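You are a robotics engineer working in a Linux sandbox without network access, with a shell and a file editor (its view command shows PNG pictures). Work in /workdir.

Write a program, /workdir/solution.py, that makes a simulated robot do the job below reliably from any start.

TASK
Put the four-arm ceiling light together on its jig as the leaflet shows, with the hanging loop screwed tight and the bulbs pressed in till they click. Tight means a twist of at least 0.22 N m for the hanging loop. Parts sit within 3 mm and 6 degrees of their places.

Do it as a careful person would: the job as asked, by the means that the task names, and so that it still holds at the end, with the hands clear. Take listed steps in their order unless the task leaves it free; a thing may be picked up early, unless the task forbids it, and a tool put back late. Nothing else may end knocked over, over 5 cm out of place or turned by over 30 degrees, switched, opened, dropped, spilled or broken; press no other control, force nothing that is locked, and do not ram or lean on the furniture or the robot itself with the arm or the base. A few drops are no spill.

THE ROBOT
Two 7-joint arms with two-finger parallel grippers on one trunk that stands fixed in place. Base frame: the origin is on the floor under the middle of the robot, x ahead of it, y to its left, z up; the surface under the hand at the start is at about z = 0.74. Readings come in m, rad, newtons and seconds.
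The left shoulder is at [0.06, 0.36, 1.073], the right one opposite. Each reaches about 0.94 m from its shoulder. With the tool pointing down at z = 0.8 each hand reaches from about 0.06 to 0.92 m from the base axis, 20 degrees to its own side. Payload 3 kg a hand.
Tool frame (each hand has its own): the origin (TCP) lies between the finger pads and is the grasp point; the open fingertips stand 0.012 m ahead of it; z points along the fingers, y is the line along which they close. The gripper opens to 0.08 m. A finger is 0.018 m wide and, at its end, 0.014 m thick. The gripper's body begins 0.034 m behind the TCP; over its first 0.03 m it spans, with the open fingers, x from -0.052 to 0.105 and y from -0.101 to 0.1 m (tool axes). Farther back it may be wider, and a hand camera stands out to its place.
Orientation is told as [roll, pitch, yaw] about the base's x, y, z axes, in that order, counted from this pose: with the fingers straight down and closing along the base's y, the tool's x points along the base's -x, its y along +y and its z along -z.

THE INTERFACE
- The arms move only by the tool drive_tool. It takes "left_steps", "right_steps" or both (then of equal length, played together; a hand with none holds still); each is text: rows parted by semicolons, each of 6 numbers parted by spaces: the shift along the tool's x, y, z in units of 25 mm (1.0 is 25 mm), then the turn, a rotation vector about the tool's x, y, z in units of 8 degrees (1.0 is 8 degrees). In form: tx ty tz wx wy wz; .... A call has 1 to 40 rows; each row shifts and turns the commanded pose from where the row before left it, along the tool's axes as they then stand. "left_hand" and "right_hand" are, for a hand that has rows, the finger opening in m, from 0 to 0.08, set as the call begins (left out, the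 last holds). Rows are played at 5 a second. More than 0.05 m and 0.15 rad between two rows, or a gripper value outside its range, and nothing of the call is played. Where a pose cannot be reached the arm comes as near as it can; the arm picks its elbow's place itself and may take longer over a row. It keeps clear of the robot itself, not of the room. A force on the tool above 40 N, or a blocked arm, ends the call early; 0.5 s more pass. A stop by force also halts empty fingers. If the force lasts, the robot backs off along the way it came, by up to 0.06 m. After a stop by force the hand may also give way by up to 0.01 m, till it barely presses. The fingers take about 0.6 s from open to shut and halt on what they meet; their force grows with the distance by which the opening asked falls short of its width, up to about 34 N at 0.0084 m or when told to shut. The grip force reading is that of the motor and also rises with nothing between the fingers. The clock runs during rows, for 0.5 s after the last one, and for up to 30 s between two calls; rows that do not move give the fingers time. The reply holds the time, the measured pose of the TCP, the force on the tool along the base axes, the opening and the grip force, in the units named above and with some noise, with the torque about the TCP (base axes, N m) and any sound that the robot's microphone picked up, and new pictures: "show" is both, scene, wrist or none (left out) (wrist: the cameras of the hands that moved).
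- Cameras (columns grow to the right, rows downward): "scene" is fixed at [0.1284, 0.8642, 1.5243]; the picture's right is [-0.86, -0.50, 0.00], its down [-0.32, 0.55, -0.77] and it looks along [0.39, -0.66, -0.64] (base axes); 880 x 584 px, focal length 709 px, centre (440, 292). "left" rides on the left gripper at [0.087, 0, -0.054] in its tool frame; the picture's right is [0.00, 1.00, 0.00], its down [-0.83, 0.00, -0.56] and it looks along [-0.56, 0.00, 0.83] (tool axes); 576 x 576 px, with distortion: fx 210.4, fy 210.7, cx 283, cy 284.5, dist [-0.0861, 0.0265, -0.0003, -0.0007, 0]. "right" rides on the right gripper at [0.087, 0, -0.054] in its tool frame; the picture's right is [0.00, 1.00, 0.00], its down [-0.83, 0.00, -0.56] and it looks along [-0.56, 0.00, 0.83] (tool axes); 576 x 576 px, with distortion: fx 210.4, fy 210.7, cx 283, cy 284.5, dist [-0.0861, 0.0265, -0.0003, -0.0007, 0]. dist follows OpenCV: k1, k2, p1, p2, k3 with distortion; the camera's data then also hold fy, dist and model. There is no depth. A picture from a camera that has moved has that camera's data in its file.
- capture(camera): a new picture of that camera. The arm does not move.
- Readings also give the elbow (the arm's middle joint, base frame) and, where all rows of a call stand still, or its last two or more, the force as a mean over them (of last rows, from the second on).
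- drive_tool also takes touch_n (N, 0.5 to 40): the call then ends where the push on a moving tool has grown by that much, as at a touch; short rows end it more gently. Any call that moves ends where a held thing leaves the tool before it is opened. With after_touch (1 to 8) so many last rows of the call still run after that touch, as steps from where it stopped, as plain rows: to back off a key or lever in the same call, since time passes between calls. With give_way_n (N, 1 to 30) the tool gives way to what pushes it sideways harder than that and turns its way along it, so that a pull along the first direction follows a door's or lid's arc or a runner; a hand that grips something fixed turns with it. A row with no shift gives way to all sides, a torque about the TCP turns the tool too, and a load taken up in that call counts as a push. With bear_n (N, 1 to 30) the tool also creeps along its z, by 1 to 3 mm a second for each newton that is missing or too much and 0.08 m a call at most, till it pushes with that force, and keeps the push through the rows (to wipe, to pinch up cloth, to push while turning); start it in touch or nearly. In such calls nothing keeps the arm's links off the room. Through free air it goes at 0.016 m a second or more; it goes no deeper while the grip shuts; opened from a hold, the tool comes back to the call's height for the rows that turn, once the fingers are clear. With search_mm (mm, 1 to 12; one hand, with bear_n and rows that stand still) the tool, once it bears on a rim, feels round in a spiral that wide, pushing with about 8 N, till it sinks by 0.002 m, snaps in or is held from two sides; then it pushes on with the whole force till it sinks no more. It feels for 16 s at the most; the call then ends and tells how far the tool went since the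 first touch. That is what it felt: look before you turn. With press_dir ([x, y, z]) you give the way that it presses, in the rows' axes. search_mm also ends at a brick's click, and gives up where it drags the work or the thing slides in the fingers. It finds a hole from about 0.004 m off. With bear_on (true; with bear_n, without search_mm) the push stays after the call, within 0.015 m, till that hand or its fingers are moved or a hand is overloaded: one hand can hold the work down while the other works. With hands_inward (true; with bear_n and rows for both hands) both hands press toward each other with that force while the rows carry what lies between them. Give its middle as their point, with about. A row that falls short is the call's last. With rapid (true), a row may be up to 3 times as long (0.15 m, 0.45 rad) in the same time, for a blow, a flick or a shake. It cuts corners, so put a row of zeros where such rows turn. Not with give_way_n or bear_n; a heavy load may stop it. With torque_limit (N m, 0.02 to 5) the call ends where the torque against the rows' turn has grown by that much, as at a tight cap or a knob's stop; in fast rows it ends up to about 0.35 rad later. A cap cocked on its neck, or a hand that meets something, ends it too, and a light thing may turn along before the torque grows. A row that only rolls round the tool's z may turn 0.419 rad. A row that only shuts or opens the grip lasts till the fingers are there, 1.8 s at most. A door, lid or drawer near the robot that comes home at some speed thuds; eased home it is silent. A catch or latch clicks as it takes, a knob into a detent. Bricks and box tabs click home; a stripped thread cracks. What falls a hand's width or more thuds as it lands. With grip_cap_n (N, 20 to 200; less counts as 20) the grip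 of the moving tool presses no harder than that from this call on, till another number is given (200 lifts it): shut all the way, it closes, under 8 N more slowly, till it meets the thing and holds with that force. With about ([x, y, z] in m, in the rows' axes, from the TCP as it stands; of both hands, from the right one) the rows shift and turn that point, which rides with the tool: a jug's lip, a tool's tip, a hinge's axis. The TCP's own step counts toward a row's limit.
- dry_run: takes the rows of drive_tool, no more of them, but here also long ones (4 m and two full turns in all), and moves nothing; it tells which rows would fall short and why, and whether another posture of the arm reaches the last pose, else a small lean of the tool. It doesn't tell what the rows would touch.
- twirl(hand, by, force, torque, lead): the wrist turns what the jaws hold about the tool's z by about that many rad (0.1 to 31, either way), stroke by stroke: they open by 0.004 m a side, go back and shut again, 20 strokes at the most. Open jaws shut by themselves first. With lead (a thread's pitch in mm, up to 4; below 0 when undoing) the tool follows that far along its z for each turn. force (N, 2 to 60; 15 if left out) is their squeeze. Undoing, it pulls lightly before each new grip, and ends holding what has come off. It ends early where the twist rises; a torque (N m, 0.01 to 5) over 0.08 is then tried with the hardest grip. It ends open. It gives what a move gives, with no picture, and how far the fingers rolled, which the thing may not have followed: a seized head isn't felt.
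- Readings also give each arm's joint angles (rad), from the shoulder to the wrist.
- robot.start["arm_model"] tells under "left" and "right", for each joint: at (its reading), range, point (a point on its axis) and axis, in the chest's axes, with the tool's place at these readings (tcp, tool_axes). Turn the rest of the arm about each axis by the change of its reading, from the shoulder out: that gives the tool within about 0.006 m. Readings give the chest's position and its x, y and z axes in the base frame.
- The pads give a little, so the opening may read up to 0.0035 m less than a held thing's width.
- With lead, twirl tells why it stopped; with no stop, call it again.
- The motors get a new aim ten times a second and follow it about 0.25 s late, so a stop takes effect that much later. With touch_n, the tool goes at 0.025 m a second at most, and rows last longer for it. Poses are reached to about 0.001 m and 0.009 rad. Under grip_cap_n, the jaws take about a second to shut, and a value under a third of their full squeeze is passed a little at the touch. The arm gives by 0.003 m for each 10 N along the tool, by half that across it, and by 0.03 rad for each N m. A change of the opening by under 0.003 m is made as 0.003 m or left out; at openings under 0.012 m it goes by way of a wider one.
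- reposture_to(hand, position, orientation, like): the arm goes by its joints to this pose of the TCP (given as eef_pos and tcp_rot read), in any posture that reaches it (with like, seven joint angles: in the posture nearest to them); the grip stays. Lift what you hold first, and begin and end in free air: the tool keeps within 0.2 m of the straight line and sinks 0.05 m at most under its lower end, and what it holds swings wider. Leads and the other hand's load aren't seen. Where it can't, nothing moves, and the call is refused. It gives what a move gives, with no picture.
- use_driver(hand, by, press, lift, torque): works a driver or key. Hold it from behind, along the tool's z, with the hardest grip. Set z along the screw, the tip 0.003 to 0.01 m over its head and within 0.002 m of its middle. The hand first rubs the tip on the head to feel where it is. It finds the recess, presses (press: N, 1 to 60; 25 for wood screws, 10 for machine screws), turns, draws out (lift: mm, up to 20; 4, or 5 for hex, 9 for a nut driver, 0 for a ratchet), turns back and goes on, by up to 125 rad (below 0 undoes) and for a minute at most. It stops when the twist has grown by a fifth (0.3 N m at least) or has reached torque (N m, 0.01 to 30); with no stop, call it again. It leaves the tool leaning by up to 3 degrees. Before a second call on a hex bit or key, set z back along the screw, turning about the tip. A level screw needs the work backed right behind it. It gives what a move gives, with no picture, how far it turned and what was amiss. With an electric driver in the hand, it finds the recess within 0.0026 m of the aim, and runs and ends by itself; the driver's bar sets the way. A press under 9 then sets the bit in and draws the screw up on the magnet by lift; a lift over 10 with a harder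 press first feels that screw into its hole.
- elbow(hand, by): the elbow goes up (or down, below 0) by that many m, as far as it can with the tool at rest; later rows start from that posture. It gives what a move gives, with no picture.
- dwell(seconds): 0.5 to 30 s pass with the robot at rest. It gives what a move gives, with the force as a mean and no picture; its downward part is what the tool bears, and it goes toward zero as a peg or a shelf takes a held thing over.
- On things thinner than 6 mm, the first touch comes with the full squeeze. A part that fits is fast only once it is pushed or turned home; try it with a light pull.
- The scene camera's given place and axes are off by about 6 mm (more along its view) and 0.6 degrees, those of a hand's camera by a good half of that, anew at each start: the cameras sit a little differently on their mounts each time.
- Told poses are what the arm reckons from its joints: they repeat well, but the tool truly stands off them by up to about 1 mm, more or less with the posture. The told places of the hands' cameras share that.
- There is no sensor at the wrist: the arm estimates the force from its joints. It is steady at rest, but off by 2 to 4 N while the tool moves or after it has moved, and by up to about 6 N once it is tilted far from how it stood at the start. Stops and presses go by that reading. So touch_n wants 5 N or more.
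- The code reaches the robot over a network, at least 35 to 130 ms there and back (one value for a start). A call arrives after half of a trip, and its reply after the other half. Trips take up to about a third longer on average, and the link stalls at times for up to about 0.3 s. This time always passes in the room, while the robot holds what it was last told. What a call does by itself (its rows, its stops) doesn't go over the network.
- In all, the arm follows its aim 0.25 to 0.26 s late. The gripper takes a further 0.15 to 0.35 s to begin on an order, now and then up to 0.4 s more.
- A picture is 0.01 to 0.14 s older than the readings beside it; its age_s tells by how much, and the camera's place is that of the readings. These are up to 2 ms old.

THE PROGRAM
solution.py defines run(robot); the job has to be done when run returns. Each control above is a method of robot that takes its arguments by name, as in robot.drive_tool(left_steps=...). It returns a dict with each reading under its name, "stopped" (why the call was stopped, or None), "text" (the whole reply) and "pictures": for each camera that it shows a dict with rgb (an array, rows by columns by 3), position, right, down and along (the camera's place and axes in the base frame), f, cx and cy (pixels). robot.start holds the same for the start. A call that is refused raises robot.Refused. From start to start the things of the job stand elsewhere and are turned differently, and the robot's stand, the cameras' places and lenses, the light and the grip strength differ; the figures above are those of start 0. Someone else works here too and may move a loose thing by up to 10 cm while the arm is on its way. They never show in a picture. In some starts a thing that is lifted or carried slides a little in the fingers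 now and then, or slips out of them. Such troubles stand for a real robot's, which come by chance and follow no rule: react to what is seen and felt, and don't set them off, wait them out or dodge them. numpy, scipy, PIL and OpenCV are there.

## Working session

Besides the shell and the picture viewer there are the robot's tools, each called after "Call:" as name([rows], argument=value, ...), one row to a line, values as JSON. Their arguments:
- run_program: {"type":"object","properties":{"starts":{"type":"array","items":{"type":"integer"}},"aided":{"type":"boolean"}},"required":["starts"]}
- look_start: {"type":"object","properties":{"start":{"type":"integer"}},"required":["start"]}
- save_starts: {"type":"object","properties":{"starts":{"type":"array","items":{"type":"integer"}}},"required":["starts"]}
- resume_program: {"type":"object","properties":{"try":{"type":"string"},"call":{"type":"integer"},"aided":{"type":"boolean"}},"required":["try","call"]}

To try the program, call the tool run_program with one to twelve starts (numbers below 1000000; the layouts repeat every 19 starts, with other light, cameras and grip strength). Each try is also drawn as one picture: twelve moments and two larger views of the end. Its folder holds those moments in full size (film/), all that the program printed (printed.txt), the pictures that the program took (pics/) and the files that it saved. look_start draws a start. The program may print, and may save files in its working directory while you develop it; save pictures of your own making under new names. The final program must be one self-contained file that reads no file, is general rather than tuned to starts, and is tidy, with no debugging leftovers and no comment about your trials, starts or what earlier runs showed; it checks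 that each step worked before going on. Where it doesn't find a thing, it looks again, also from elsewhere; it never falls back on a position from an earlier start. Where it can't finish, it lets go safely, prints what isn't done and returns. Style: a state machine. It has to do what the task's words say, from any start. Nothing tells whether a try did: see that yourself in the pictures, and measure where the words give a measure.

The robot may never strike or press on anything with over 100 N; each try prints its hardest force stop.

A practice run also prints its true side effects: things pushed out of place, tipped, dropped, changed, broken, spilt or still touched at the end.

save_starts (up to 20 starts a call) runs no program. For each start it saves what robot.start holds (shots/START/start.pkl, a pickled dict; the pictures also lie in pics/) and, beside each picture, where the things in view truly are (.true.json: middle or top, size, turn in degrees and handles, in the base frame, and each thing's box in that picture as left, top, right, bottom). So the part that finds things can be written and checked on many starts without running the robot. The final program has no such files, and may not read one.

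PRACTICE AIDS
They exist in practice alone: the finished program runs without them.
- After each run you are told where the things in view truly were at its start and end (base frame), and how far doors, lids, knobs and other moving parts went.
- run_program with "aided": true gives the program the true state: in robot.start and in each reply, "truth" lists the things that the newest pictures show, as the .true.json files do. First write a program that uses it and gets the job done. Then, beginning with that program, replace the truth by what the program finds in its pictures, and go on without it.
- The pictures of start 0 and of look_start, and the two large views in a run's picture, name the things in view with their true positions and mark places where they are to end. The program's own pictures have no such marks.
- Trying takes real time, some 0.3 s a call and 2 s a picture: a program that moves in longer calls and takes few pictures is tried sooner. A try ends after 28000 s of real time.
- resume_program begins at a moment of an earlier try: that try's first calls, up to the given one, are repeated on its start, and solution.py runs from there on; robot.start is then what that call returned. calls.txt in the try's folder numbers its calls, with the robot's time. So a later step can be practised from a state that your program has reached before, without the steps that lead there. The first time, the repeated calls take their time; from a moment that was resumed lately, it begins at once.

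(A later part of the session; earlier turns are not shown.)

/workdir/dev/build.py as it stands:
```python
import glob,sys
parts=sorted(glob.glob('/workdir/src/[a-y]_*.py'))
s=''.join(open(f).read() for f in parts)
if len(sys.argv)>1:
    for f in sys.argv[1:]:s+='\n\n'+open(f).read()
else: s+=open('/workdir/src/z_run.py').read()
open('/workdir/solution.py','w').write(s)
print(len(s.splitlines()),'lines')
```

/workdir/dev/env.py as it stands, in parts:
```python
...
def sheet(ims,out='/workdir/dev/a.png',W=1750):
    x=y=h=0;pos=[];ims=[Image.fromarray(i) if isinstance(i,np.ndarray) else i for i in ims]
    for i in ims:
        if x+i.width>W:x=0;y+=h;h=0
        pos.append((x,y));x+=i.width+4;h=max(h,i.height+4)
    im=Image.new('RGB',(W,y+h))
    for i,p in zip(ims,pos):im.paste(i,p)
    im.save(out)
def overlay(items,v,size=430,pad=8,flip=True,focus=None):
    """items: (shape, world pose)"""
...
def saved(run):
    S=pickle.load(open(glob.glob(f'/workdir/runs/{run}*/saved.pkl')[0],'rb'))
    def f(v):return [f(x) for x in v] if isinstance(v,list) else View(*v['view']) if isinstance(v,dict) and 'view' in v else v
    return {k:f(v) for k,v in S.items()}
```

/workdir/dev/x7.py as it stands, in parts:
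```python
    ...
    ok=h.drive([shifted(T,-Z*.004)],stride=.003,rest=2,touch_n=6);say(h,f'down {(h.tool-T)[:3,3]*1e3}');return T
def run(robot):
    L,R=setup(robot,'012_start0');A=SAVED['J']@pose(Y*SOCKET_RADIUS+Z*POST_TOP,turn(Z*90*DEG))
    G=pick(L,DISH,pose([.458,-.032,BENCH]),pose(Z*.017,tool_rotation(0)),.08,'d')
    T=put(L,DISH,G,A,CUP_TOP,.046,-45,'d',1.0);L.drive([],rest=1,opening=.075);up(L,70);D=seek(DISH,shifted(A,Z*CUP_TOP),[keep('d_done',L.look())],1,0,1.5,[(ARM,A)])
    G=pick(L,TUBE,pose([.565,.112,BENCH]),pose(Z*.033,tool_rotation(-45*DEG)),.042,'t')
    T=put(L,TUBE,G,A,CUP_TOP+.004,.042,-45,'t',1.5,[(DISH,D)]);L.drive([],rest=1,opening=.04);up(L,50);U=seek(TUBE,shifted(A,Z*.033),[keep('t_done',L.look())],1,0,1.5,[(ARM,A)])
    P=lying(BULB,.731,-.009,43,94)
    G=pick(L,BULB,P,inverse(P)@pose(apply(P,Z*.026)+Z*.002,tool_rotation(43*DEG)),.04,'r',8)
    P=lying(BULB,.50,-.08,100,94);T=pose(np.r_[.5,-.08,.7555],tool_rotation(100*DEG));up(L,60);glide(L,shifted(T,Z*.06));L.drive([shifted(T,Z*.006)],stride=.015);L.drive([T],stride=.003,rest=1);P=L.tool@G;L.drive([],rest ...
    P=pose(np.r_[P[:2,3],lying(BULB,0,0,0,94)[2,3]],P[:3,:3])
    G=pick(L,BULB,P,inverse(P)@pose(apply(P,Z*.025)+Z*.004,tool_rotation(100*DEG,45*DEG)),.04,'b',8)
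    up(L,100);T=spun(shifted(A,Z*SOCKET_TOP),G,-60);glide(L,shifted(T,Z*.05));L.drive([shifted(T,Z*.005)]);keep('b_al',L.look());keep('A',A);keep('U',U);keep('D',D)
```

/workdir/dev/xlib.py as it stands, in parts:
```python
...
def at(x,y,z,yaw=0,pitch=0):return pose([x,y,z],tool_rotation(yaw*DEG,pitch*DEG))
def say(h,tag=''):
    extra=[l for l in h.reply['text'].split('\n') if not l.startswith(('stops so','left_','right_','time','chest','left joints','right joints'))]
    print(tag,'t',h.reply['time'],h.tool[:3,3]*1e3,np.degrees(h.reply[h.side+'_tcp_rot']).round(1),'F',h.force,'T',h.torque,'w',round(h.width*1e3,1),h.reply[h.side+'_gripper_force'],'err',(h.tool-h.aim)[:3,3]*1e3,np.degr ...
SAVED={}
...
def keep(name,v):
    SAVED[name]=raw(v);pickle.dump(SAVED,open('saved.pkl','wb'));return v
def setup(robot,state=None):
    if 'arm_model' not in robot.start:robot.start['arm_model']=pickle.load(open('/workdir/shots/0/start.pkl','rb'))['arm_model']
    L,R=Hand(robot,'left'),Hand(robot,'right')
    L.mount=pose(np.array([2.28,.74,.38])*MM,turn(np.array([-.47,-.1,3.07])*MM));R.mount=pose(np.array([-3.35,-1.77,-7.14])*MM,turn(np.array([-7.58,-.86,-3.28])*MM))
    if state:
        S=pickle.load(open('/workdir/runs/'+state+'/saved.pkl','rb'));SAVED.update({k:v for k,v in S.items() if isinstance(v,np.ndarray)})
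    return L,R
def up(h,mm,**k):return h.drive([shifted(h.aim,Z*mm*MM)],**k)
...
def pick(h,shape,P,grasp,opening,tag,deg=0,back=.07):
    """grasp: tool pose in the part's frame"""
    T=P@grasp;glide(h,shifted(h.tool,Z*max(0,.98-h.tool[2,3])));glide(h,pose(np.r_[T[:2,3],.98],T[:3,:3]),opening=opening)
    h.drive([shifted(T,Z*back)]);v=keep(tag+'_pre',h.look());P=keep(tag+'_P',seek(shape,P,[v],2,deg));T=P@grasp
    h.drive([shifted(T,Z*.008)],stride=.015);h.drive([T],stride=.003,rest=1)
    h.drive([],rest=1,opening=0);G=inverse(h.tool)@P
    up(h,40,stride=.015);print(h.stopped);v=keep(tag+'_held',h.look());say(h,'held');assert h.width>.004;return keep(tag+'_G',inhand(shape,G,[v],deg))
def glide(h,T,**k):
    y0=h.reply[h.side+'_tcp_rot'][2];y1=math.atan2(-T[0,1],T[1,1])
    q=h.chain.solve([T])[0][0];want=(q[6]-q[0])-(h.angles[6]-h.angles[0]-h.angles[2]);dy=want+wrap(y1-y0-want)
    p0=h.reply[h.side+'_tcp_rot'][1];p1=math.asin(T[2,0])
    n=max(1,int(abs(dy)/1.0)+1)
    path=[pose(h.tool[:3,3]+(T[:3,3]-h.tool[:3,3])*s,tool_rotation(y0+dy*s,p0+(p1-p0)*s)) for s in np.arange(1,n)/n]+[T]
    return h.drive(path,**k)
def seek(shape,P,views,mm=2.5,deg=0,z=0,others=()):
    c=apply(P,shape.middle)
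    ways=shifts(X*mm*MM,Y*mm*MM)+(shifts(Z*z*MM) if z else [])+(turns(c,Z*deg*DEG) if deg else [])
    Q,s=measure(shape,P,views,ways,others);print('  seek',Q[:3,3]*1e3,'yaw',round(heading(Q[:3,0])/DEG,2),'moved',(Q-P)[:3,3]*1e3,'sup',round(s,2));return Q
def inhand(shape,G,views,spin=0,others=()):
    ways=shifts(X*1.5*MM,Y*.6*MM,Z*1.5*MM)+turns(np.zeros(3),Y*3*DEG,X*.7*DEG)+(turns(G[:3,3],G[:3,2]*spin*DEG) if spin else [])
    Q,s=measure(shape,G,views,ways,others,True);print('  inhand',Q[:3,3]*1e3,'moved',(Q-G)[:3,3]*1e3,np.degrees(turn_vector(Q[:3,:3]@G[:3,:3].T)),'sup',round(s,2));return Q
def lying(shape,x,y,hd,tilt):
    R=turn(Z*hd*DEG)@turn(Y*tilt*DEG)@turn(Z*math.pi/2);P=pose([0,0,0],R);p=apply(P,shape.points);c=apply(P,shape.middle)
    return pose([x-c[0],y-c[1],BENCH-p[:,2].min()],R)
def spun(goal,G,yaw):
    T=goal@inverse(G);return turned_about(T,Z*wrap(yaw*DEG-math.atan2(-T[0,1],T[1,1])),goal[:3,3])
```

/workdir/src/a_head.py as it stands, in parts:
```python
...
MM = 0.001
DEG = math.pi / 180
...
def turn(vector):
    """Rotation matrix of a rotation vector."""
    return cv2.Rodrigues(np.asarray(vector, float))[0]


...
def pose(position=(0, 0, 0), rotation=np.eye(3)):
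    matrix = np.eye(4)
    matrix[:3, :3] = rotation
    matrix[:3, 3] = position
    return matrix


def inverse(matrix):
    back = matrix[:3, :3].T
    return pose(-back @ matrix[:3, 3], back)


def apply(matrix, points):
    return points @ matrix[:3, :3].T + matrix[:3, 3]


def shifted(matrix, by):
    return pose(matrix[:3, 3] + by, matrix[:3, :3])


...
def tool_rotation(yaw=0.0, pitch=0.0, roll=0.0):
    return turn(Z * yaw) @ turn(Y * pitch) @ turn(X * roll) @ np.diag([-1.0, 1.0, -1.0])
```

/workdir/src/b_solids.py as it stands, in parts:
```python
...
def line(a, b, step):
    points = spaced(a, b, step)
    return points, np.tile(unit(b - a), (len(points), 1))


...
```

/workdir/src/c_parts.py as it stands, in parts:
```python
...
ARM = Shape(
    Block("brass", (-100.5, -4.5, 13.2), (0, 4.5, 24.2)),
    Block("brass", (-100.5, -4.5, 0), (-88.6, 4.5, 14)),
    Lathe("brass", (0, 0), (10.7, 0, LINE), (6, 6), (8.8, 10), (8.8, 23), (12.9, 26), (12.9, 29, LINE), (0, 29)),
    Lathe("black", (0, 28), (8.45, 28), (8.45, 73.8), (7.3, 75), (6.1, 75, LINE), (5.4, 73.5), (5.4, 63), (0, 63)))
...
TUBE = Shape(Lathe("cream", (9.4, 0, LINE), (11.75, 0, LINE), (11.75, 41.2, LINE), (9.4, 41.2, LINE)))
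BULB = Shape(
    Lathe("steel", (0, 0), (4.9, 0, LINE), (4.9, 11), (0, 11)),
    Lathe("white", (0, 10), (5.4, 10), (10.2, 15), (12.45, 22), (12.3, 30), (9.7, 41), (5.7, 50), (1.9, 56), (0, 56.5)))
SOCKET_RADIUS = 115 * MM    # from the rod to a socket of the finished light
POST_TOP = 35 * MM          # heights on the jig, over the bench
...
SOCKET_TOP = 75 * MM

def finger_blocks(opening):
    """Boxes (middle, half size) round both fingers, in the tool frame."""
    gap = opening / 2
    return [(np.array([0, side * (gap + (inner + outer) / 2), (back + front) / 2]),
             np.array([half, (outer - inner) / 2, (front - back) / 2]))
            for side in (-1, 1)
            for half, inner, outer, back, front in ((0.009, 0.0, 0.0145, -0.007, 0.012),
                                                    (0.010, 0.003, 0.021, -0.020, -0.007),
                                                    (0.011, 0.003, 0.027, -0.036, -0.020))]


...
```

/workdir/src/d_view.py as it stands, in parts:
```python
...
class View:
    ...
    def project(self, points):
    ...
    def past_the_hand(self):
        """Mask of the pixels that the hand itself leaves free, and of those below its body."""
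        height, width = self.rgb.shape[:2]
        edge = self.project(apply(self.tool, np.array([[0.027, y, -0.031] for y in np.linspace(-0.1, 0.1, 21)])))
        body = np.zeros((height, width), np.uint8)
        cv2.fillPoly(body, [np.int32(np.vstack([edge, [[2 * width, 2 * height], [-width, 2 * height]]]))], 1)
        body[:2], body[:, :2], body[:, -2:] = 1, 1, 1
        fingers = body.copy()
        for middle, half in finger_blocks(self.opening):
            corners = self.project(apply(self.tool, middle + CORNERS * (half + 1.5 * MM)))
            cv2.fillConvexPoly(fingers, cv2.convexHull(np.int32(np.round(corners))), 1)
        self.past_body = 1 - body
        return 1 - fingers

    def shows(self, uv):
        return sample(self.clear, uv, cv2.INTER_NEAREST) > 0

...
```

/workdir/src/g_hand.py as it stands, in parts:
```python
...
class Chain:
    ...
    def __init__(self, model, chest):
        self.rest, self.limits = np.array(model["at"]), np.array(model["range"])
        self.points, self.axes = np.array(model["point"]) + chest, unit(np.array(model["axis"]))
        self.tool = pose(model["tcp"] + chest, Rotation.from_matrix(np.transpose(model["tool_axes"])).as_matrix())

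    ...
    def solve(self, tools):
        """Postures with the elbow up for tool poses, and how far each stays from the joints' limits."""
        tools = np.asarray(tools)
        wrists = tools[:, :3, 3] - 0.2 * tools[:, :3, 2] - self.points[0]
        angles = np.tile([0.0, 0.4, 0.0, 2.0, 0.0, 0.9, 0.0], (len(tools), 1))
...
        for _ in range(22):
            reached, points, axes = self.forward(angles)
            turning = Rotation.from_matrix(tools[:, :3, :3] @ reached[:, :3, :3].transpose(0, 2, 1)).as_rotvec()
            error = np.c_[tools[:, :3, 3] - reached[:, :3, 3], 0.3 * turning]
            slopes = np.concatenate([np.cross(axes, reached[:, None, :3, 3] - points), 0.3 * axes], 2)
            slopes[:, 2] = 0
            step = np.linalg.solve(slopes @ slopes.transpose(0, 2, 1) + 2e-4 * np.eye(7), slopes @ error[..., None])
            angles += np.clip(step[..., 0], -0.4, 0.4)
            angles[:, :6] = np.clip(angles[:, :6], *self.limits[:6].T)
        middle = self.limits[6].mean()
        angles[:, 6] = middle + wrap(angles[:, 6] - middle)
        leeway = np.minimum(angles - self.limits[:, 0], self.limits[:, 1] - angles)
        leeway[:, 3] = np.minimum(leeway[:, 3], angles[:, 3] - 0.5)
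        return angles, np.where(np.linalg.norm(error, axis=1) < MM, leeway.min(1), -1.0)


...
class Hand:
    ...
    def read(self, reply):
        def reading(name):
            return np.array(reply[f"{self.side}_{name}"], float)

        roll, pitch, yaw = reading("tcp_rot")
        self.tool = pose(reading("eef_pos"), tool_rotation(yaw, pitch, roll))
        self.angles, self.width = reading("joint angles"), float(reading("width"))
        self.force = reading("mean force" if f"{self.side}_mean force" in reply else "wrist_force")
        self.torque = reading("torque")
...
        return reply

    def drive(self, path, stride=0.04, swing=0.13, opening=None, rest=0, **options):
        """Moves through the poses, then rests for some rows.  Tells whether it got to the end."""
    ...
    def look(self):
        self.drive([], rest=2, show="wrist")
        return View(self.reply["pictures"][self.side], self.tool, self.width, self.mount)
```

View /workdir/dev/a.png

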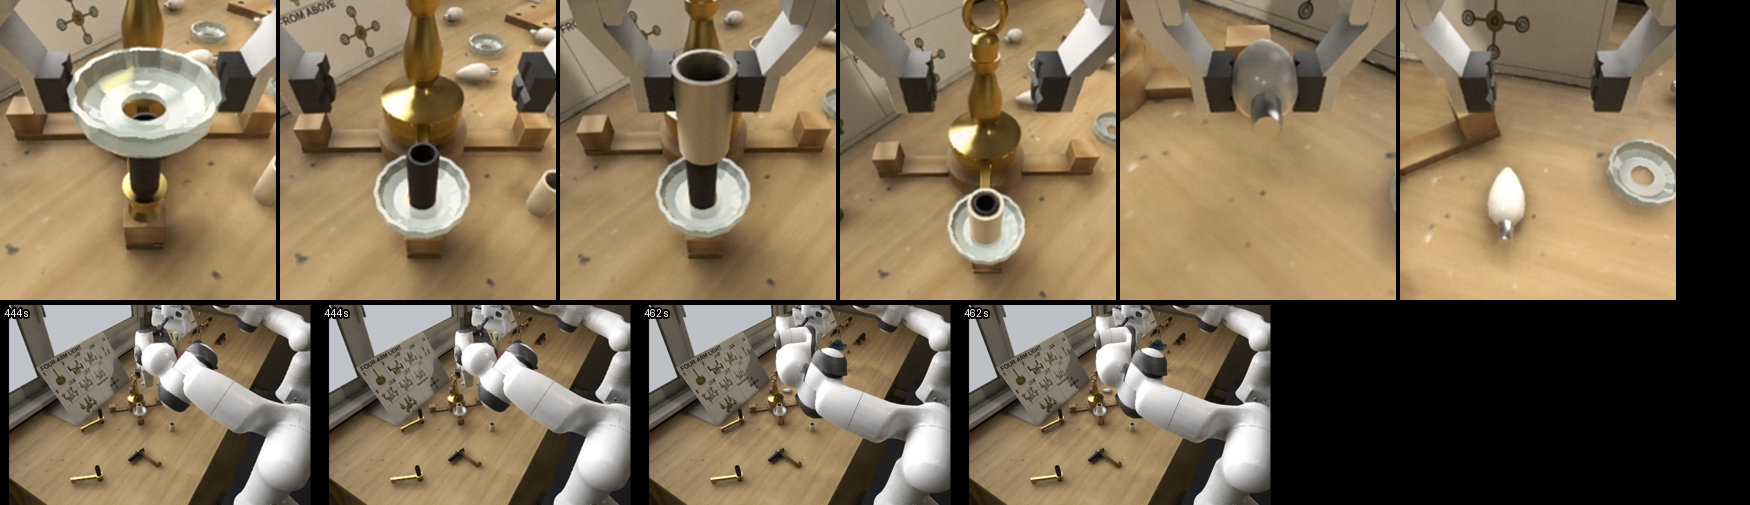

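```bash
cd /workdir/dev; cat > t12.py <<'E'
from env import *
S=saved('013');S2=saved('018');ims=[]
def F(opening):
    g=opening/2
    # sections: z, half x, inner, outer
    sec=[(11.6,8.8,0.3,14.2),(-6,9,0.3,14.5),(-7,9,5,15),(-22,10.3,13,26),(-34,10.5,11,26.3)]
    return [[np.array([[sx*hx*MM,s*(g+y*MM),z*MM] for sx,y in((1,i),(1,o),(-1,o),(-1,i))]) for z,hx,i,o in sec] for s in(-1,1)]
for v in (S['l_free'],S2['t_al']):
    x0,y0,z=170,300,3.7
    im=cv2.warpAffine(v.rgb,np.array([[z,0,-x0*z],[0,z,-y0*z]]),(850,560),flags=cv2.INTER_CUBIC)
    for f in F(v.opening):
        uv=[(v.project(apply(v.tool,s))-[x0,y0])*z for s in f]
        for a in uv:cv2.polylines(im,[np.int32(a)],True,(0,255,255),1)
        for a,b in zip(uv,uv[1:]):
            for p,q in zip(a,b):cv2.line(im,tuple(np.int32(p)),tuple(np.int32(q)),(255,0,255),1)
    ims.append(im)
sheet(ims)
E
python t12.py
```

```text
(no output)
```

View /workdir/dev/a.png

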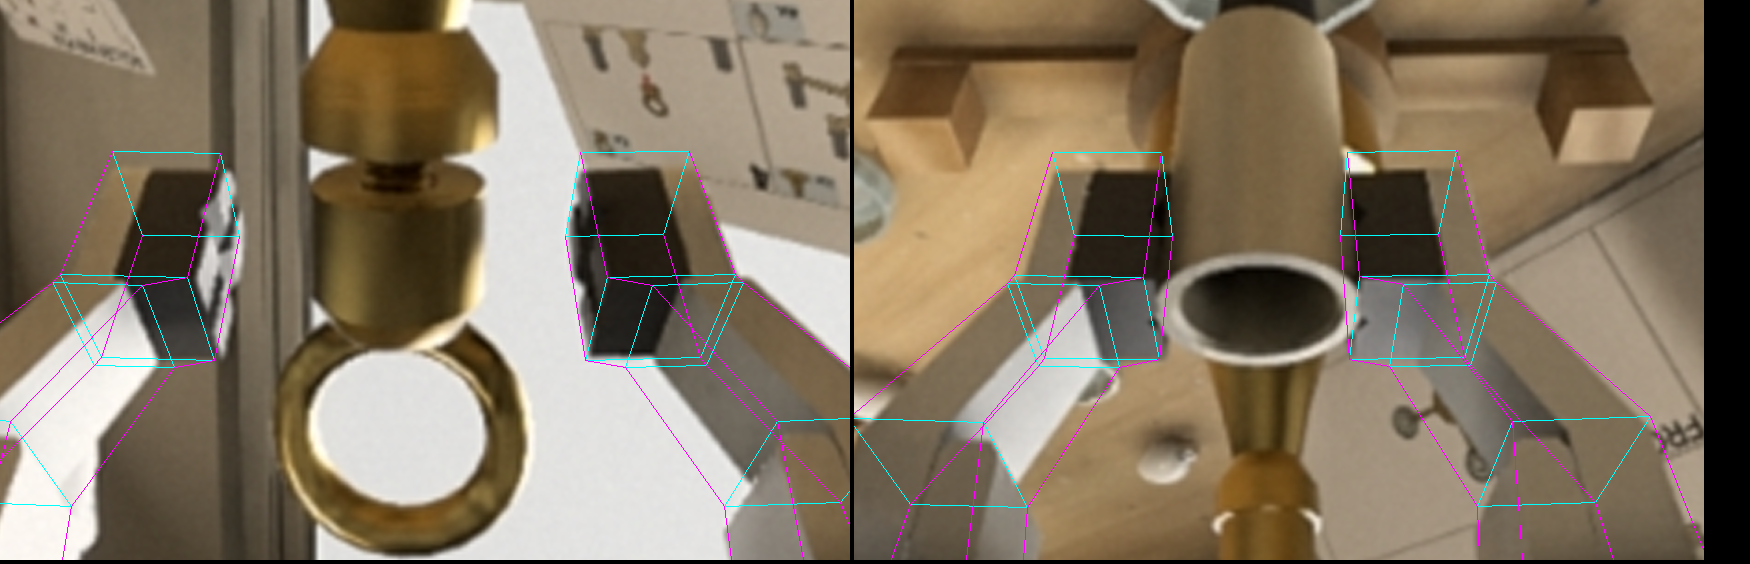

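```bash
cd /workdir; python - <<'E'
s=open('src/c_parts.py').read()
s=s[:s.index('def finger_blocks')]+'''FINGER = np.array([(12, 9, 0, 14.3), (-6, 9, 0, 14.5), (-7, 9, 7, 15), (-22, 10.3, 14, 26), (-35, 10.5, 13, 26.5)]) * MM


def finger_sections(opening):
    """Corners of the cross-sections of both fingers, tip first, in the tool frame."""
    return np.array([[[(front * half, side * (opening / 2 + y), z)
                       for front, y in ((1, inner), (1, outer), (-1, outer), (-1, inner))]
                      for z, half, inner, outer in FINGER] for side in (-1, 1)])
'''
open('src/c_parts.py','w').write(s)
s=open('src/d_view.py').read()
a=s.index('        fingers = body.copy()');b=s.index('    def shows')
s=s[:a]+'''        for finger in self.project(apply(self.tool, finger_sections(self.opening))):
            for corners in np.concatenate([finger[:-1], finger[1:]], 1):
                cv2.fillConvexPoly(hand, cv2.convexHull(np.int32(np.round(corners))), 1)
        return 1 - cv2.dilate(hand, np.ones((3, 3)))

'''+s[b:]
s=s.replace('''        body = np.zeros((height, width), np.uint8)
        cv2.fillPoly(body,''','''        hand = np.zeros((height, width), np.uint8)
        cv2.fillPoly(hand,''').replace("body[:2], body[:, :2], body[:, -2:] = 1, 1, 1","hand[:2], hand[:, :2], hand[:, -2:] = 1, 1, 1").replace("leaves free, and of those below its body.","leaves free.")
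open('src/d_view.py','w').write(s)
s=open('dev/x7.py').read()
s=s[:s.index('def run')]+'''def run(robot):
    L,R=setup(robot,'012_start0');A=SAVED['J']@pose(Y*SOCKET_RADIUS+Z*POST_TOP,turn(Z*90*DEG));A[:2,3]=.6204,.2118
    print(L.chain.solve([at(.5,-.06,.756,-150,45),at(.5,-.06,.756,100,45),at(.5,-.06,.756,-150)]))
    P=lying(BULB,.731,-.009,43,94)
    G=pick(L,BULB,P,inverse(P)@pose(apply(P,Z*.026)+Z*.002,tool_rotation(43*DEG)),.04,'r',8)
    T=pose(np.r_[.5,-.06,.7555],tool_rotation(-150*DEG));up(L,100);glide(L,shifted(T,Z*.1));L.drive([shifted(T,Z*.006)],stride=.015);L.drive([T],stride=.003,rest=1);say(L,'laid');P=L.tool@G;L.drive([],rest=1,opening=.04);up(L,50)
    P=pose(np.r_[P[:2,3],lying(BULB,0,0,0,94)[2,3]],P[:3,:3])
    G=pick(L,BULB,P,inverse(P)@pose(apply(P,Z*.025)+Z*.004,tool_rotation(-150*DEG,45*DEG)),.04,'b',8)
    up(L,140);T=spun(shifted(A,Z*SOCKET_TOP),G,-40);glide(L,shifted(T,Z*.05));L.drive([shifted(T,Z*.005)]);v=keep('b_al',L.look());keep('A',A);say(L,'over');keep('b_G1',inhand(BULB,G,[v]))
    R.drive([shifted(R.aim,-Z*.2),shifted(R.aim,X*.9-Z*.0)][1:]);say(R,'far');print(R.reply['text'][-400:])
'''
open('dev/x8.py','w').write(s)
E
python dev/build.py dev/xlib.py dev/x8.py
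```

```text
784 lines
```

Call:
resume_program(try="018_start0", call=243, aided=true)

```text
start 0: the program ran to its end; ended at 467 s after 29 calls; force stops 1, the hardest at 40 N; side effects: pd bulb0 is still touched; picture: runs/019_start0/film.png
truly, at the start (base frame, m): light arm middle [0.47, 0.332, 0.777], turned -15.0 degrees; glass dish middle [0.458, -0.032, 0.747], turned 61.0 degrees; candle tube middle [0.472, 0.18, 0.76], turned -149.0 degrees; light arm middle [0.613, 0.561, 0.777], turned -141.0 degrees; glass dish middle [0.56, -0.206, 0.747], turned -89.0 degrees; candle tube middle [0.575, -0.275, 0.76], turned -53.0 degrees; light arm middle [0.789, 0.341, 0.777], turned -109.0 degrees; glass dish middle [0.615, -0.04, 0.747], turned 99.0 degrees; candle tube middle [0.565, 0.112, 0.76], turned 23.0 degrees; light arm middle [0.586, 0.22, 0.777], turned 39.0 degrees; glass dish middle [0.773, -0.092, 0.747], turned -81.0 degrees; candle tube middle [0.553, -0.374, 0.76], turned 140.0 degrees; brass column middle [0.695, 0.382, 0.783], turned 11.0 degrees; candle bulb middle [0.731, -0.009, 0.752], turned 118.0 degrees; candle bulb middle [0.718, -0.186, 0.752], turned 100.0 degrees; candle bulb middle [0.883, -0.138, 0.752], turned -10.0 degrees
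truly, at the end (base frame, m): light arm middle [0.481, 0.389, 0.749], turned -10.0 degrees; glass dish middle [0.62, 0.211, 0.811], turned 17.0 degrees; candle tube middle [0.472, 0.18, 0.76], turned -149.0 degrees; light arm middle [0.613, 0.561, 0.777], turned -141.0 degrees; glass dish middle [0.56, -0.206, 0.747], turned -89.0 degrees; candle tube middle [0.575, -0.275, 0.76], turned -53.0 degrees; light arm middle [0.789, 0.341, 0.777], turned -109.0 degrees; glass dish middle [0.615, -0.04, 0.747], turned 99.0 degrees; candle tube middle [0.62, 0.212, 0.829], turned 9.0 degrees; light arm middle [0.65, 0.181, 0.813], turned 134.0 degrees; glass dish middle [0.773, -0.092, 0.747], turned -81.0 degrees; candle tube middle [0.553, -0.374, 0.76], turned 140.0 degrees; brass column middle [0.7, 0.13, 0.841], turned 11.0 degrees; candle bulb middle [0.682, -0.001, 0.82], turned 68.0 degrees; candle bulb middle [0.718, -0.186, 0.752], turned 100.0 degrees; candle bulb middle [0.883, -0.138, 0.752], turned -10.0 degrees
(array([[ 0.91,  0.75,  0.  ,  1.89, -1.22,  0.84, -0.69],
       [ 0.73,  0.69,  0.  ,  2.01,  1.99,  0.5 ,  0.59],
       [ 0.76,  0.7 ,  0.  ,  1.95, -0.  ,  0.49, -1.86]]), array([0.98, 0.87, 1.03]))
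  seek [712.22 -27.46 754.21] yaw 132.98 moved [1.74 0.68 0.  ] sup 0.68
None
held t 443.5 [730.3  -9.6 793.6] [ 0.2  0.  43. ] F [0.57 1.11 0.38] T [-0.06  0.24 -0.06] w 22.8 33.9 err [-0.9   0.17 -0.79] [0.17 0.16 0.05] 
  inhand [25.89 -0.25 -1.31] moved [ 0.2  0.2 -1.1] [-0.65  0.62  0.07] sup 0.53
laid t 449.1 [725.5 -10.7 792.9] [ 0.3  0.  39.5] F [-1.7 -1.4  1.3] T [ 0.14 -0.06 -0.05] w 22.8 33.7 err [225.5  49.3  37.4] [  -0.29    0.42 -170.52] 
  seek [701.62 -23.14 754.21] yaw 117.21 moved [-4.06  4.22  0.  ] sup 0.5
None
held t 462.4 [697.3  -4.4 784.4] [  1.4  11.8 -15.5] F [-0.22 -1.04  0.1 ] T [ 0.15  0.18 -0.12] w 23.1 34.0 err [-26.47   7.32 -11.79] [-43.83  -2.53 140.76] 
  inhand [ 12.19 -16.1    1.22] moved [-0.68  0.03 -1.07] [ 0.11 -1.25  0.03] sup 0.24
over t 466.0 [673.2   1.5 821.6] [  1.4  11.8 -15.5] F [-1.14 -2.26  1.76] T [0.39 0.1  0.  ] w 23.1 34.2 err [  50.58 -212.97  -52.87] [15.3  97.55 54.85] 
  inhand [ 11.7  -16.11   0.99] moved [-0.48 -0.01 -0.23] [0.02 0.34 0.  ] sup 0.26
far t 466.9 [ 666.6 -138.5 1020.4] [  0.    0.1 -92.8] F [-0.3  0.7  0.9] T [ 0.05  0.04 -0.1 ] w 79.9 0.1 err [-900.2    0.2    0.2] [-0.    0.   -0.11] ['right hand out of reach, approached as far as the arm can: row 1 (row 1: joint 7 at its end (1 is at the shoulder); short by 0.039 m and 0.0 rad)']
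4, 1.918, -3.639]
right_elbow: [0.3631, -0.4788, 1.095]
right hand out of reach, approached as far as the arm can: row 1 (row 1: joint 7 at its end (1 is at the shoulder); short by 0.039 m and 0.0 rad)
right joints allow a turn about the tool's z of: [0.0, 0.0]
chest position: [-0.0, 0.0001, 1.073]
chest axes: [[1.0, 0.0, 0.0], [0.0, 1.0, 0.0], [0.0, 0.0, 1.0]]
stops so far: 2, the hardest at 40 N
```

```bash
cd /workdir; python - <<'E'
s=open('src/g_hand.py').read()
s=s.replace('''        self.tool = pose(model["tcp"] + chest''','''        self.mirror = -np.sign(self.axes[0, 2])
        self.tool = pose(model["tcp"] + chest''')
s=s.replace('''        angles[:, 0] = -np.arctan2(wrists[:, 1], wrists[:, 0])
        angles[:, 6] = angles[:, 0] + np.arctan2(-tools[:, 0, 1], tools[:, 1, 1])
''','''        angles[:, 0] = -self.mirror * np.arctan2(wrists[:, 1], wrists[:, 0])
        angles[:, 6] = angles[:, 0] + self.mirror * np.arctan2(-tools[:, 0, 1], tools[:, 1, 1])
''')
s=s.replace('''        self.reply, self.stopped = reply, reply["stopped"]
''','''        self.reply = reply
        self.stopped = reply["stopped"] or ("out of reach" if "hand out of reach" in reply["text"] else "")
''')
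open('src/g_hand.py','w').write(s)
s=open('dev/xlib.py').read()
s=s.replace("want=(q[6]-q[0])-(h.angles[6]-h.angles[0]-h.angles[2])","want=h.chain.mirror*((q[6]-q[0])-(h.angles[6]-h.angles[0]-h.angles[2]))")
open('dev/xlib.py','w').write(s)
s=open('dev/x8.py').read()
s=s.replace("    print(L.chain.solve([at(.5,-.06,.756,-150,45),at(.5,-.06,.756,100,45),at(.5,-.06,.756,-150)]))\n","    say(R,'R');print(R.angles);glide(R,at(.6,-.3,1.1,90));say(R,'R');glide(R,at(.3,-.6,1.15));say(R,'R');print(R.angles)\n")
s=s[:s.index("    R.drive([shifted(R.aim,-Z")]
open('dev/x8.py','w').write(s)
E
python dev/build.py dev/xlib.py dev/x8.py
```

```text
785 lines
```

Call:
resume_program(try="018_start0", call=243, aided=true)

```text
start 0: the program ran to its end; ended at 484 s after 30 calls; force stops 0; side effects: pd bulb0 is still touched; picture: runs/020_start0/film.png
truly, at the start (base frame, m): light arm middle [0.47, 0.332, 0.777], turned -15.0 degrees; glass dish middle [0.458, -0.032, 0.747], turned 61.0 degrees; candle tube middle [0.472, 0.18, 0.76], turned -149.0 degrees; light arm middle [0.613, 0.561, 0.777], turned -141.0 degrees; glass dish middle [0.56, -0.206, 0.747], turned -89.0 degrees; candle tube middle [0.575, -0.275, 0.76], turned -53.0 degrees; light arm middle [0.789, 0.341, 0.777], turned -109.0 degrees; glass dish middle [0.615, -0.04, 0.747], turned 99.0 degrees; candle tube middle [0.565, 0.112, 0.76], turned 23.0 degrees; light arm middle [0.586, 0.22, 0.777], turned 39.0 degrees; glass dish middle [0.773, -0.092, 0.747], turned -81.0 degrees; candle tube middle [0.553, -0.374, 0.76], turned 140.0 degrees; brass column middle [0.695, 0.382, 0.783], turned 11.0 degrees; candle bulb middle [0.731, -0.009, 0.752], turned 118.0 degrees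; candle bulb middle [0.718, -0.186, 0.752], turned 100.0 degrees; candle bulb middle [0.883, -0.138, 0.752], turned -10.0 degrees
truly, at the end (base frame, m): light arm middle [0.481, 0.389, 0.749], turned -10.0 degrees; glass dish middle [0.62, 0.211, 0.811], turned 17.0 degrees; candle tube middle [0.472, 0.18, 0.76], turned -149.0 degrees; light arm middle [0.613, 0.561, 0.777], turned -141.0 degrees; glass dish middle [0.56, -0.206, 0.747], turned -89.0 degrees; candle tube middle [0.575, -0.275, 0.76], turned -53.0 degrees; light arm middle [0.789, 0.341, 0.777], turned -109.0 degrees; glass dish middle [0.615, -0.04, 0.747], turned 99.0 degrees; candle tube middle [0.62, 0.212, 0.829], turned 9.0 degrees; light arm middle [0.65, 0.181, 0.813], turned 134.0 degrees; glass dish middle [0.773, -0.092, 0.747], turned -81.0 degrees; candle tube middle [0.553, -0.374, 0.76], turned 140.0 degrees; brass column middle [0.7, 0.13, 0.841], turned 11.0 degrees; candle bulb middle [0.621, 0.212, 0.883], turned 156.0 degrees; candle bulb middle [0.718, -0.186, 0.752], turned 100.0 degrees; candle bulb middle [0.883, -0.138, 0.752], turned -10.0 degrees
R t 428.4 [ 666.8 -138.7 1020.2] [  0.    0.1 -92.7] F [-1.09  0.75  0.24] T [-0.01 -0.25 -0.08] w 79.9 0.0 err [0. 0. 0.] [0. 0. 0.] 
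[-0.61  1.59  1.92  1.64 -1.57  1.92 -3.64]
R t 433.9 [ 599.9 -299.3 1099.5] [-0.2  0.1 89.9] F [0. 2. 0.] T [-0.15 -0.21 -0.15] w 79.9 0.0 err [-0.1  0.7 -0.5] [-0.11 -0.17 -0.1 ] 
R t 437.3 [ 299.2 -599.5 1149.2] [ 0.2 -0.2 -0.5] F [0.3 0.3 0.1] T [ 0.06  0.08 -0.1 ] w 79.9 0.1 err [-0.8  0.5 -0.8] [ 0.23 -0.17 -0.52] 
[-2.4   1.49  2.33  2.4  -0.9   1.98  0.2 ]
  seek [712.1  -27.73 754.21] yaw 133.17 moved [1.62 0.4  0.  ] sup 0.67

held t 450.4 [730.6  -9.7 793.8] [ 0.1  0.1 43.1] F [-1.92 -0.79  0.43] T [ 0.22 -0.11 -0.12] w 22.8 33.5 err [-0.41  0.29 -0.59] [ 0.01  0.16 -0.09] 
  inhand [25.39 -0.   -1.33] moved [ 0.05  0.58 -0.98] [ 0.5   0.69 -0.03] sup 0.58
laid t 461.3 [499.4 -59.4 756.5] [  -0.1    0.  -149.8] F [ 0.7 -0.6  0.1] T [0.06 0.2  0.1 ] w 22.8 33.9 err [-0.6  0.6  1. ] [0.1  0.06 0.17] 
  seek [517.81 -39.31 754.21] yaw -55.42 moved [-3.54  7.33  0.  ] sup 0.6

held t 475.9 [497.4 -53.  797.1] [  -0.3   44.9 -145.8] F [ 0.11 -1.31 -2.18] T [0.19 0.09 0.05] w 22.8 34.0 err [0.12 0.44 0.89] [0.12 0.18 0.1 ] 
  inhand [16.22  0.06 20.6 ] moved [0.67 0.04 1.32] [ 1.79 -1.1   1.13] sup 0.39
over t 484.1 [617.5 214.5 881.1] [  1.6 -48.4 -41.4] F [-2.01 -0.26  0.87] T [0.02 0.06 0.27] w 22.8 34.2 err [ 1.01 -0.02  0.77] [ 0.31  0.01 -0.22] 
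  inhand [15.88 -0.06 20.11] moved [-0.34 -0.11 -0.49] [ 0.28 -0.72  0.01] sup 0.44
```

```bash
cd /workdir; tail -1 runs/020_start0/calls.txt; cat > dev/x9.py <<'E'
def run(robot):
    L,R=setup(robot,'020_start0');A=SAVED['A'];G=SAVED['b_G1']
    v=keep('al',L.look());A=seek(ARM,A,[v],.7,0,.5,[(BULB,v.tool@G)]);U=seek(TUBE,shifted(A,Z*.033),[v],.7,0,.5);keep('A',A)
    T=spun(shifted(A,Z*SOCKET_TOP),G,-40);L.drive([shifted(T,Z*.003)],rest=2);say(L,'hover')
    for z in (-1,-3,-5,-7,-9,-11,-13,-15,-17):
        L.drive([shifted(T,Z*z*MM)],stride=.002,rest=2);say(L,f'z{z} {(L.tool-T)[:3,3]*1e3}')
        if L.stopped or L.force[2]>22:break
    v=keep('in',L.look());G=inhand(BULB,G,[v]);print((L.tool@G-A)[:3,3]*1e3)
    L.drive([L.tool],rest=1);L.drive([],rest=2,opening=.045);L.drive([L.aim@pose(-Z*.03)],stride=.01);v=keep('back',L.look())
    B=keep('B',seek(BULB,shifted(A,Z*.065),[v],.5,0,2));print((B-A)[:3,3]*1e3)
E
python dev/build.py dev/xlib.py dev/x9.py
```

```text
273 484.1 s drive_tool
781 lines
```

Call:
resume_program(try="020_start0", call=273, aided=true)

```text
start 0: the program ran to its end; ended at 503 s after 16 calls; force stops 0; side effects: none; picture: runs/021_start0/film.png
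truly, at the start (base frame, m): light arm middle [0.47, 0.332, 0.777], turned -15.0 degrees; glass dish middle [0.458, -0.032, 0.747], turned 61.0 degrees; candle tube middle [0.472, 0.18, 0.76], turned -149.0 degrees; light arm middle [0.613, 0.561, 0.777], turned -141.0 degrees; glass dish middle [0.56, -0.206, 0.747], turned -89.0 degrees; candle tube middle [0.575, -0.275, 0.76], turned -53.0 degrees; light arm middle [0.789, 0.341, 0.777], turned -109.0 degrees; glass dish middle [0.615, -0.04, 0.747], turned 99.0 degrees; candle tube middle [0.565, 0.112, 0.76], turned 23.0 degrees; light arm middle [0.586, 0.22, 0.777], turned 39.0 degrees; glass dish middle [0.773, -0.092, 0.747], turned -81.0 degrees; candle tube middle [0.553, -0.374, 0.76], turned 140.0 degrees; brass column middle [0.695, 0.382, 0.783], turned 11.0 degrees; candle bulb middle [0.731, -0.009, 0.752], turned 118.0 degrees; candle bulb middle [0.718, -0.186, 0.752], turned 100.0 degrees; candle bulb middle [0.883, -0.138, 0.752], turned -10.0 degrees
truly, at the end (base frame, m): light arm middle [0.481, 0.389, 0.749], turned -10.0 degrees; glass dish middle [0.62, 0.212, 0.811], turned 16.0 degrees; candle tube middle [0.472, 0.18, 0.76], turned -149.0 degrees; light arm middle [0.613, 0.561, 0.777], turned -141.0 degrees; glass dish middle [0.56, -0.206, 0.747], turned -89.0 degrees; candle tube middle [0.575, -0.275, 0.76], turned -53.0 degrees; light arm middle [0.789, 0.341, 0.777], turned -109.0 degrees; glass dish middle [0.615, -0.04, 0.747], turned 99.0 degrees; candle tube middle [0.621, 0.213, 0.829], turned 9.0 degrees; light arm middle [0.65, 0.181, 0.812], turned 134.0 degrees; glass dish middle [0.773, -0.092, 0.747], turned -81.0 degrees; candle tube middle [0.553, -0.374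, 0.76], turned 140.0 degrees; brass column middle [0.7, 0.13, 0.841], turned 11.0 degrees; candle bulb middle [0.62, 0.214, 0.868], turned 146.0 degrees; candle bulb middle [0.718, -0.186, 0.752], turned 100.0 degrees; candle bulb middle [0.883, -0.138, 0.752], turned -10.0 degrees
  seek [620.69 212.1  775.42] yaw 134.97 moved [0.29 0.3  0.87] sup 0.36
  seek [620.61 211.91 807.97] yaw 134.97 moved [-0.08 -0.2  -0.44] sup 0.58
hover t 486.2 [617.2 214.5 878.6] [  1.6 -48.  -41.2] F [-2.8   0.62 -0.95] T [-0.16 -0.07  0.19] w 23.1 33.9 err [ 0.04 -0.06 -0.08] [-0.03 -0.12 -0.01] 
z-1 [ 0.24 -0.16 -1.08] t 487.6 [617.4 214.4 874.6] [  1.6 -48.  -41.2] F [-1.84  0.86 -0.35] T [-0.14  0.09  0.2 ] w 23.1 34.2 err [ 0.24 -0.16 -0.08] [-0.03 -0.12 -0.01] 
z-3 [ 0.34  0.04 -2.68] t 488.8 [617.5 214.6 873. ] [  1.6 -48.  -41.2] F [-1.69  0.9  -0.07] T [-0.16  0.07  0.17] w 23.1 34.4 err [0.34 0.04 0.32] [-0.03 -0.12 -0.01] 
z-5 [ 0.34 -0.56 -4.78] t 490.0 [617.5 214.  870.9] [  1.5 -48.1 -41.2] F [-0.76 -0.29  0.86] T [-0.13  0.05  0.17] w 23.1 34.0 err [ 0.34 -0.56  0.22] [-0.16 -0.16 -0.09] 
z-7 [ 0.14 -0.16 -6.78] t 491.2 [617.3 214.4 868.9] [  1.5 -48.1 -41.2] F [ 0.6  -1.56 -0.1 ] T [-0.13  0.02  0.22] w 23.1 34.0 err [ 0.14 -0.16  0.22] [-0.16 -0.16 -0.09] 
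z-9 [ 0.24 -0.06 -9.38] t 492.4 [617.4 214.5 866.3] [  1.5 -48.1 -41.1] F [ 0.85 -1.68  0.36] T [-0.17  0.09  0.22] w 23.1 33.7 err [ 0.24 -0.06 -0.38] [-0.12 -0.11  0.02] 
z-11 [ 0.34 -0.16 -9.88] t 493.6 [617.5 214.4 865.8] [  1.5 -48.1 -41.1] F [0.3  0.01 2.85] T [-0.25  0.09  0.13] w 23.1 34.5 err [ 0.34 -0.16  1.12] [-0.12 -0.11  0.02] 
z-13 [  0.24   0.04 -10.08] t 494.8 [617.4 214.6 865.6] [  1.5 -48.3 -41.1] F [ 0.11 -0.53  6.54] T [-0.3   0.09  0.12] w 23.1 34.2 err [0.24 0.04 2.92] [-0.27 -0.28 -0.03] 
z-15 [  0.64   0.24 -10.98] t 496.0 [617.8 214.8 864.7] [  1.6 -48.4 -41.2] F [-0.11 -0.78  9.58] T [-0.23  0.06  0.12] w 23.1 33.8 err [0.64 0.24 4.02] [-0.29 -0.42 -0.  ] 
z-17 [ -0.06   0.24 -11.48] t 497.2 [617.1 214.8 864.2] [  1.7 -48.5 -41.3] F [-0.03  0.09 11.98] T [-0.22  0.09  0.12] w 23.1 33.9 err [-0.06  0.24  5.52] [-0.31 -0.56 -0.03] 
  inhand [15.12 -0.07 19.53] moved [-0.76 -0.02 -0.58] [-0.07 -0.06  0.  ] sup 0.24
[ 0.22  0.03 64.53]
  seek [621.4  213.04 841.58] yaw 134.97 moved [0.71 0.94 1.17] sup 0.47
[ 0.71  0.94 66.17]
```

```bash
cd /workdir; cut -c1-210 runs/021_start0/printed.txt | head -6; cd dev; cat > t13.py <<'E'
from env import *
S=saved('021');A=S['A'];G=S['b_G1'];U=shifted(A,Z*.033)
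sheet([overlay([(BULB,S[k].tool@G if k!='back' else S['B']),(ARM,A),(TUBE,U)],S[k],520,pad=45) for k in('al','in','back')])
E
python t13.py
```

```text
  seek [620.69 212.1  775.42] yaw 134.97 moved [0.29 0.3  0.87] sup 0.36
  seek [620.61 211.91 807.97] yaw 134.97 moved [-0.08 -0.2  -0.44] sup 0.58
hover t 486.2 [617.2 214.5 878.6] [  1.6 -48.  -41.2] F [-2.8   0.62 -0.95] T [-0.16 -0.07  0.19] w 23.1 33.9 err [ 0.04 -0.06 -0.08] [-0.03 -0.12 -0.01] 
z-1 [ 0.24 -0.16 -1.08] t 487.6 [617.4 214.4 874.6] [  1.6 -48.  -41.2] F [-1.84  0.86 -0.35] T [-0.14  0.09  0.2 ] w 23.1 34.2 err [ 0.24 -0.16 -0.08] [-0.03 -0.12 -0.01] 
z-3 [ 0.34  0.04 -2.68] t 488.8 [617.5 214.6 873. ] [  1.6 -48.  -41.2] F [-1.69  0.9  -0.07] T [-0.16  0.07  0.17] w 23.1 34.4 err [0.34 0.04 0.32] [-0.03 -0.12 -0.01] 
z-5 [ 0.34 -0.56 -4.78] t 490.0 [617.5 214.  870.9] [  1.5 -48.1 -41.2] F [-0.76 -0.29  0.86] T [-0.13  0.05  0.17] w 23.1 34.0 err [ 0.34 -0.56  0.22] [-0.16 -0.16 -0.09] 
```

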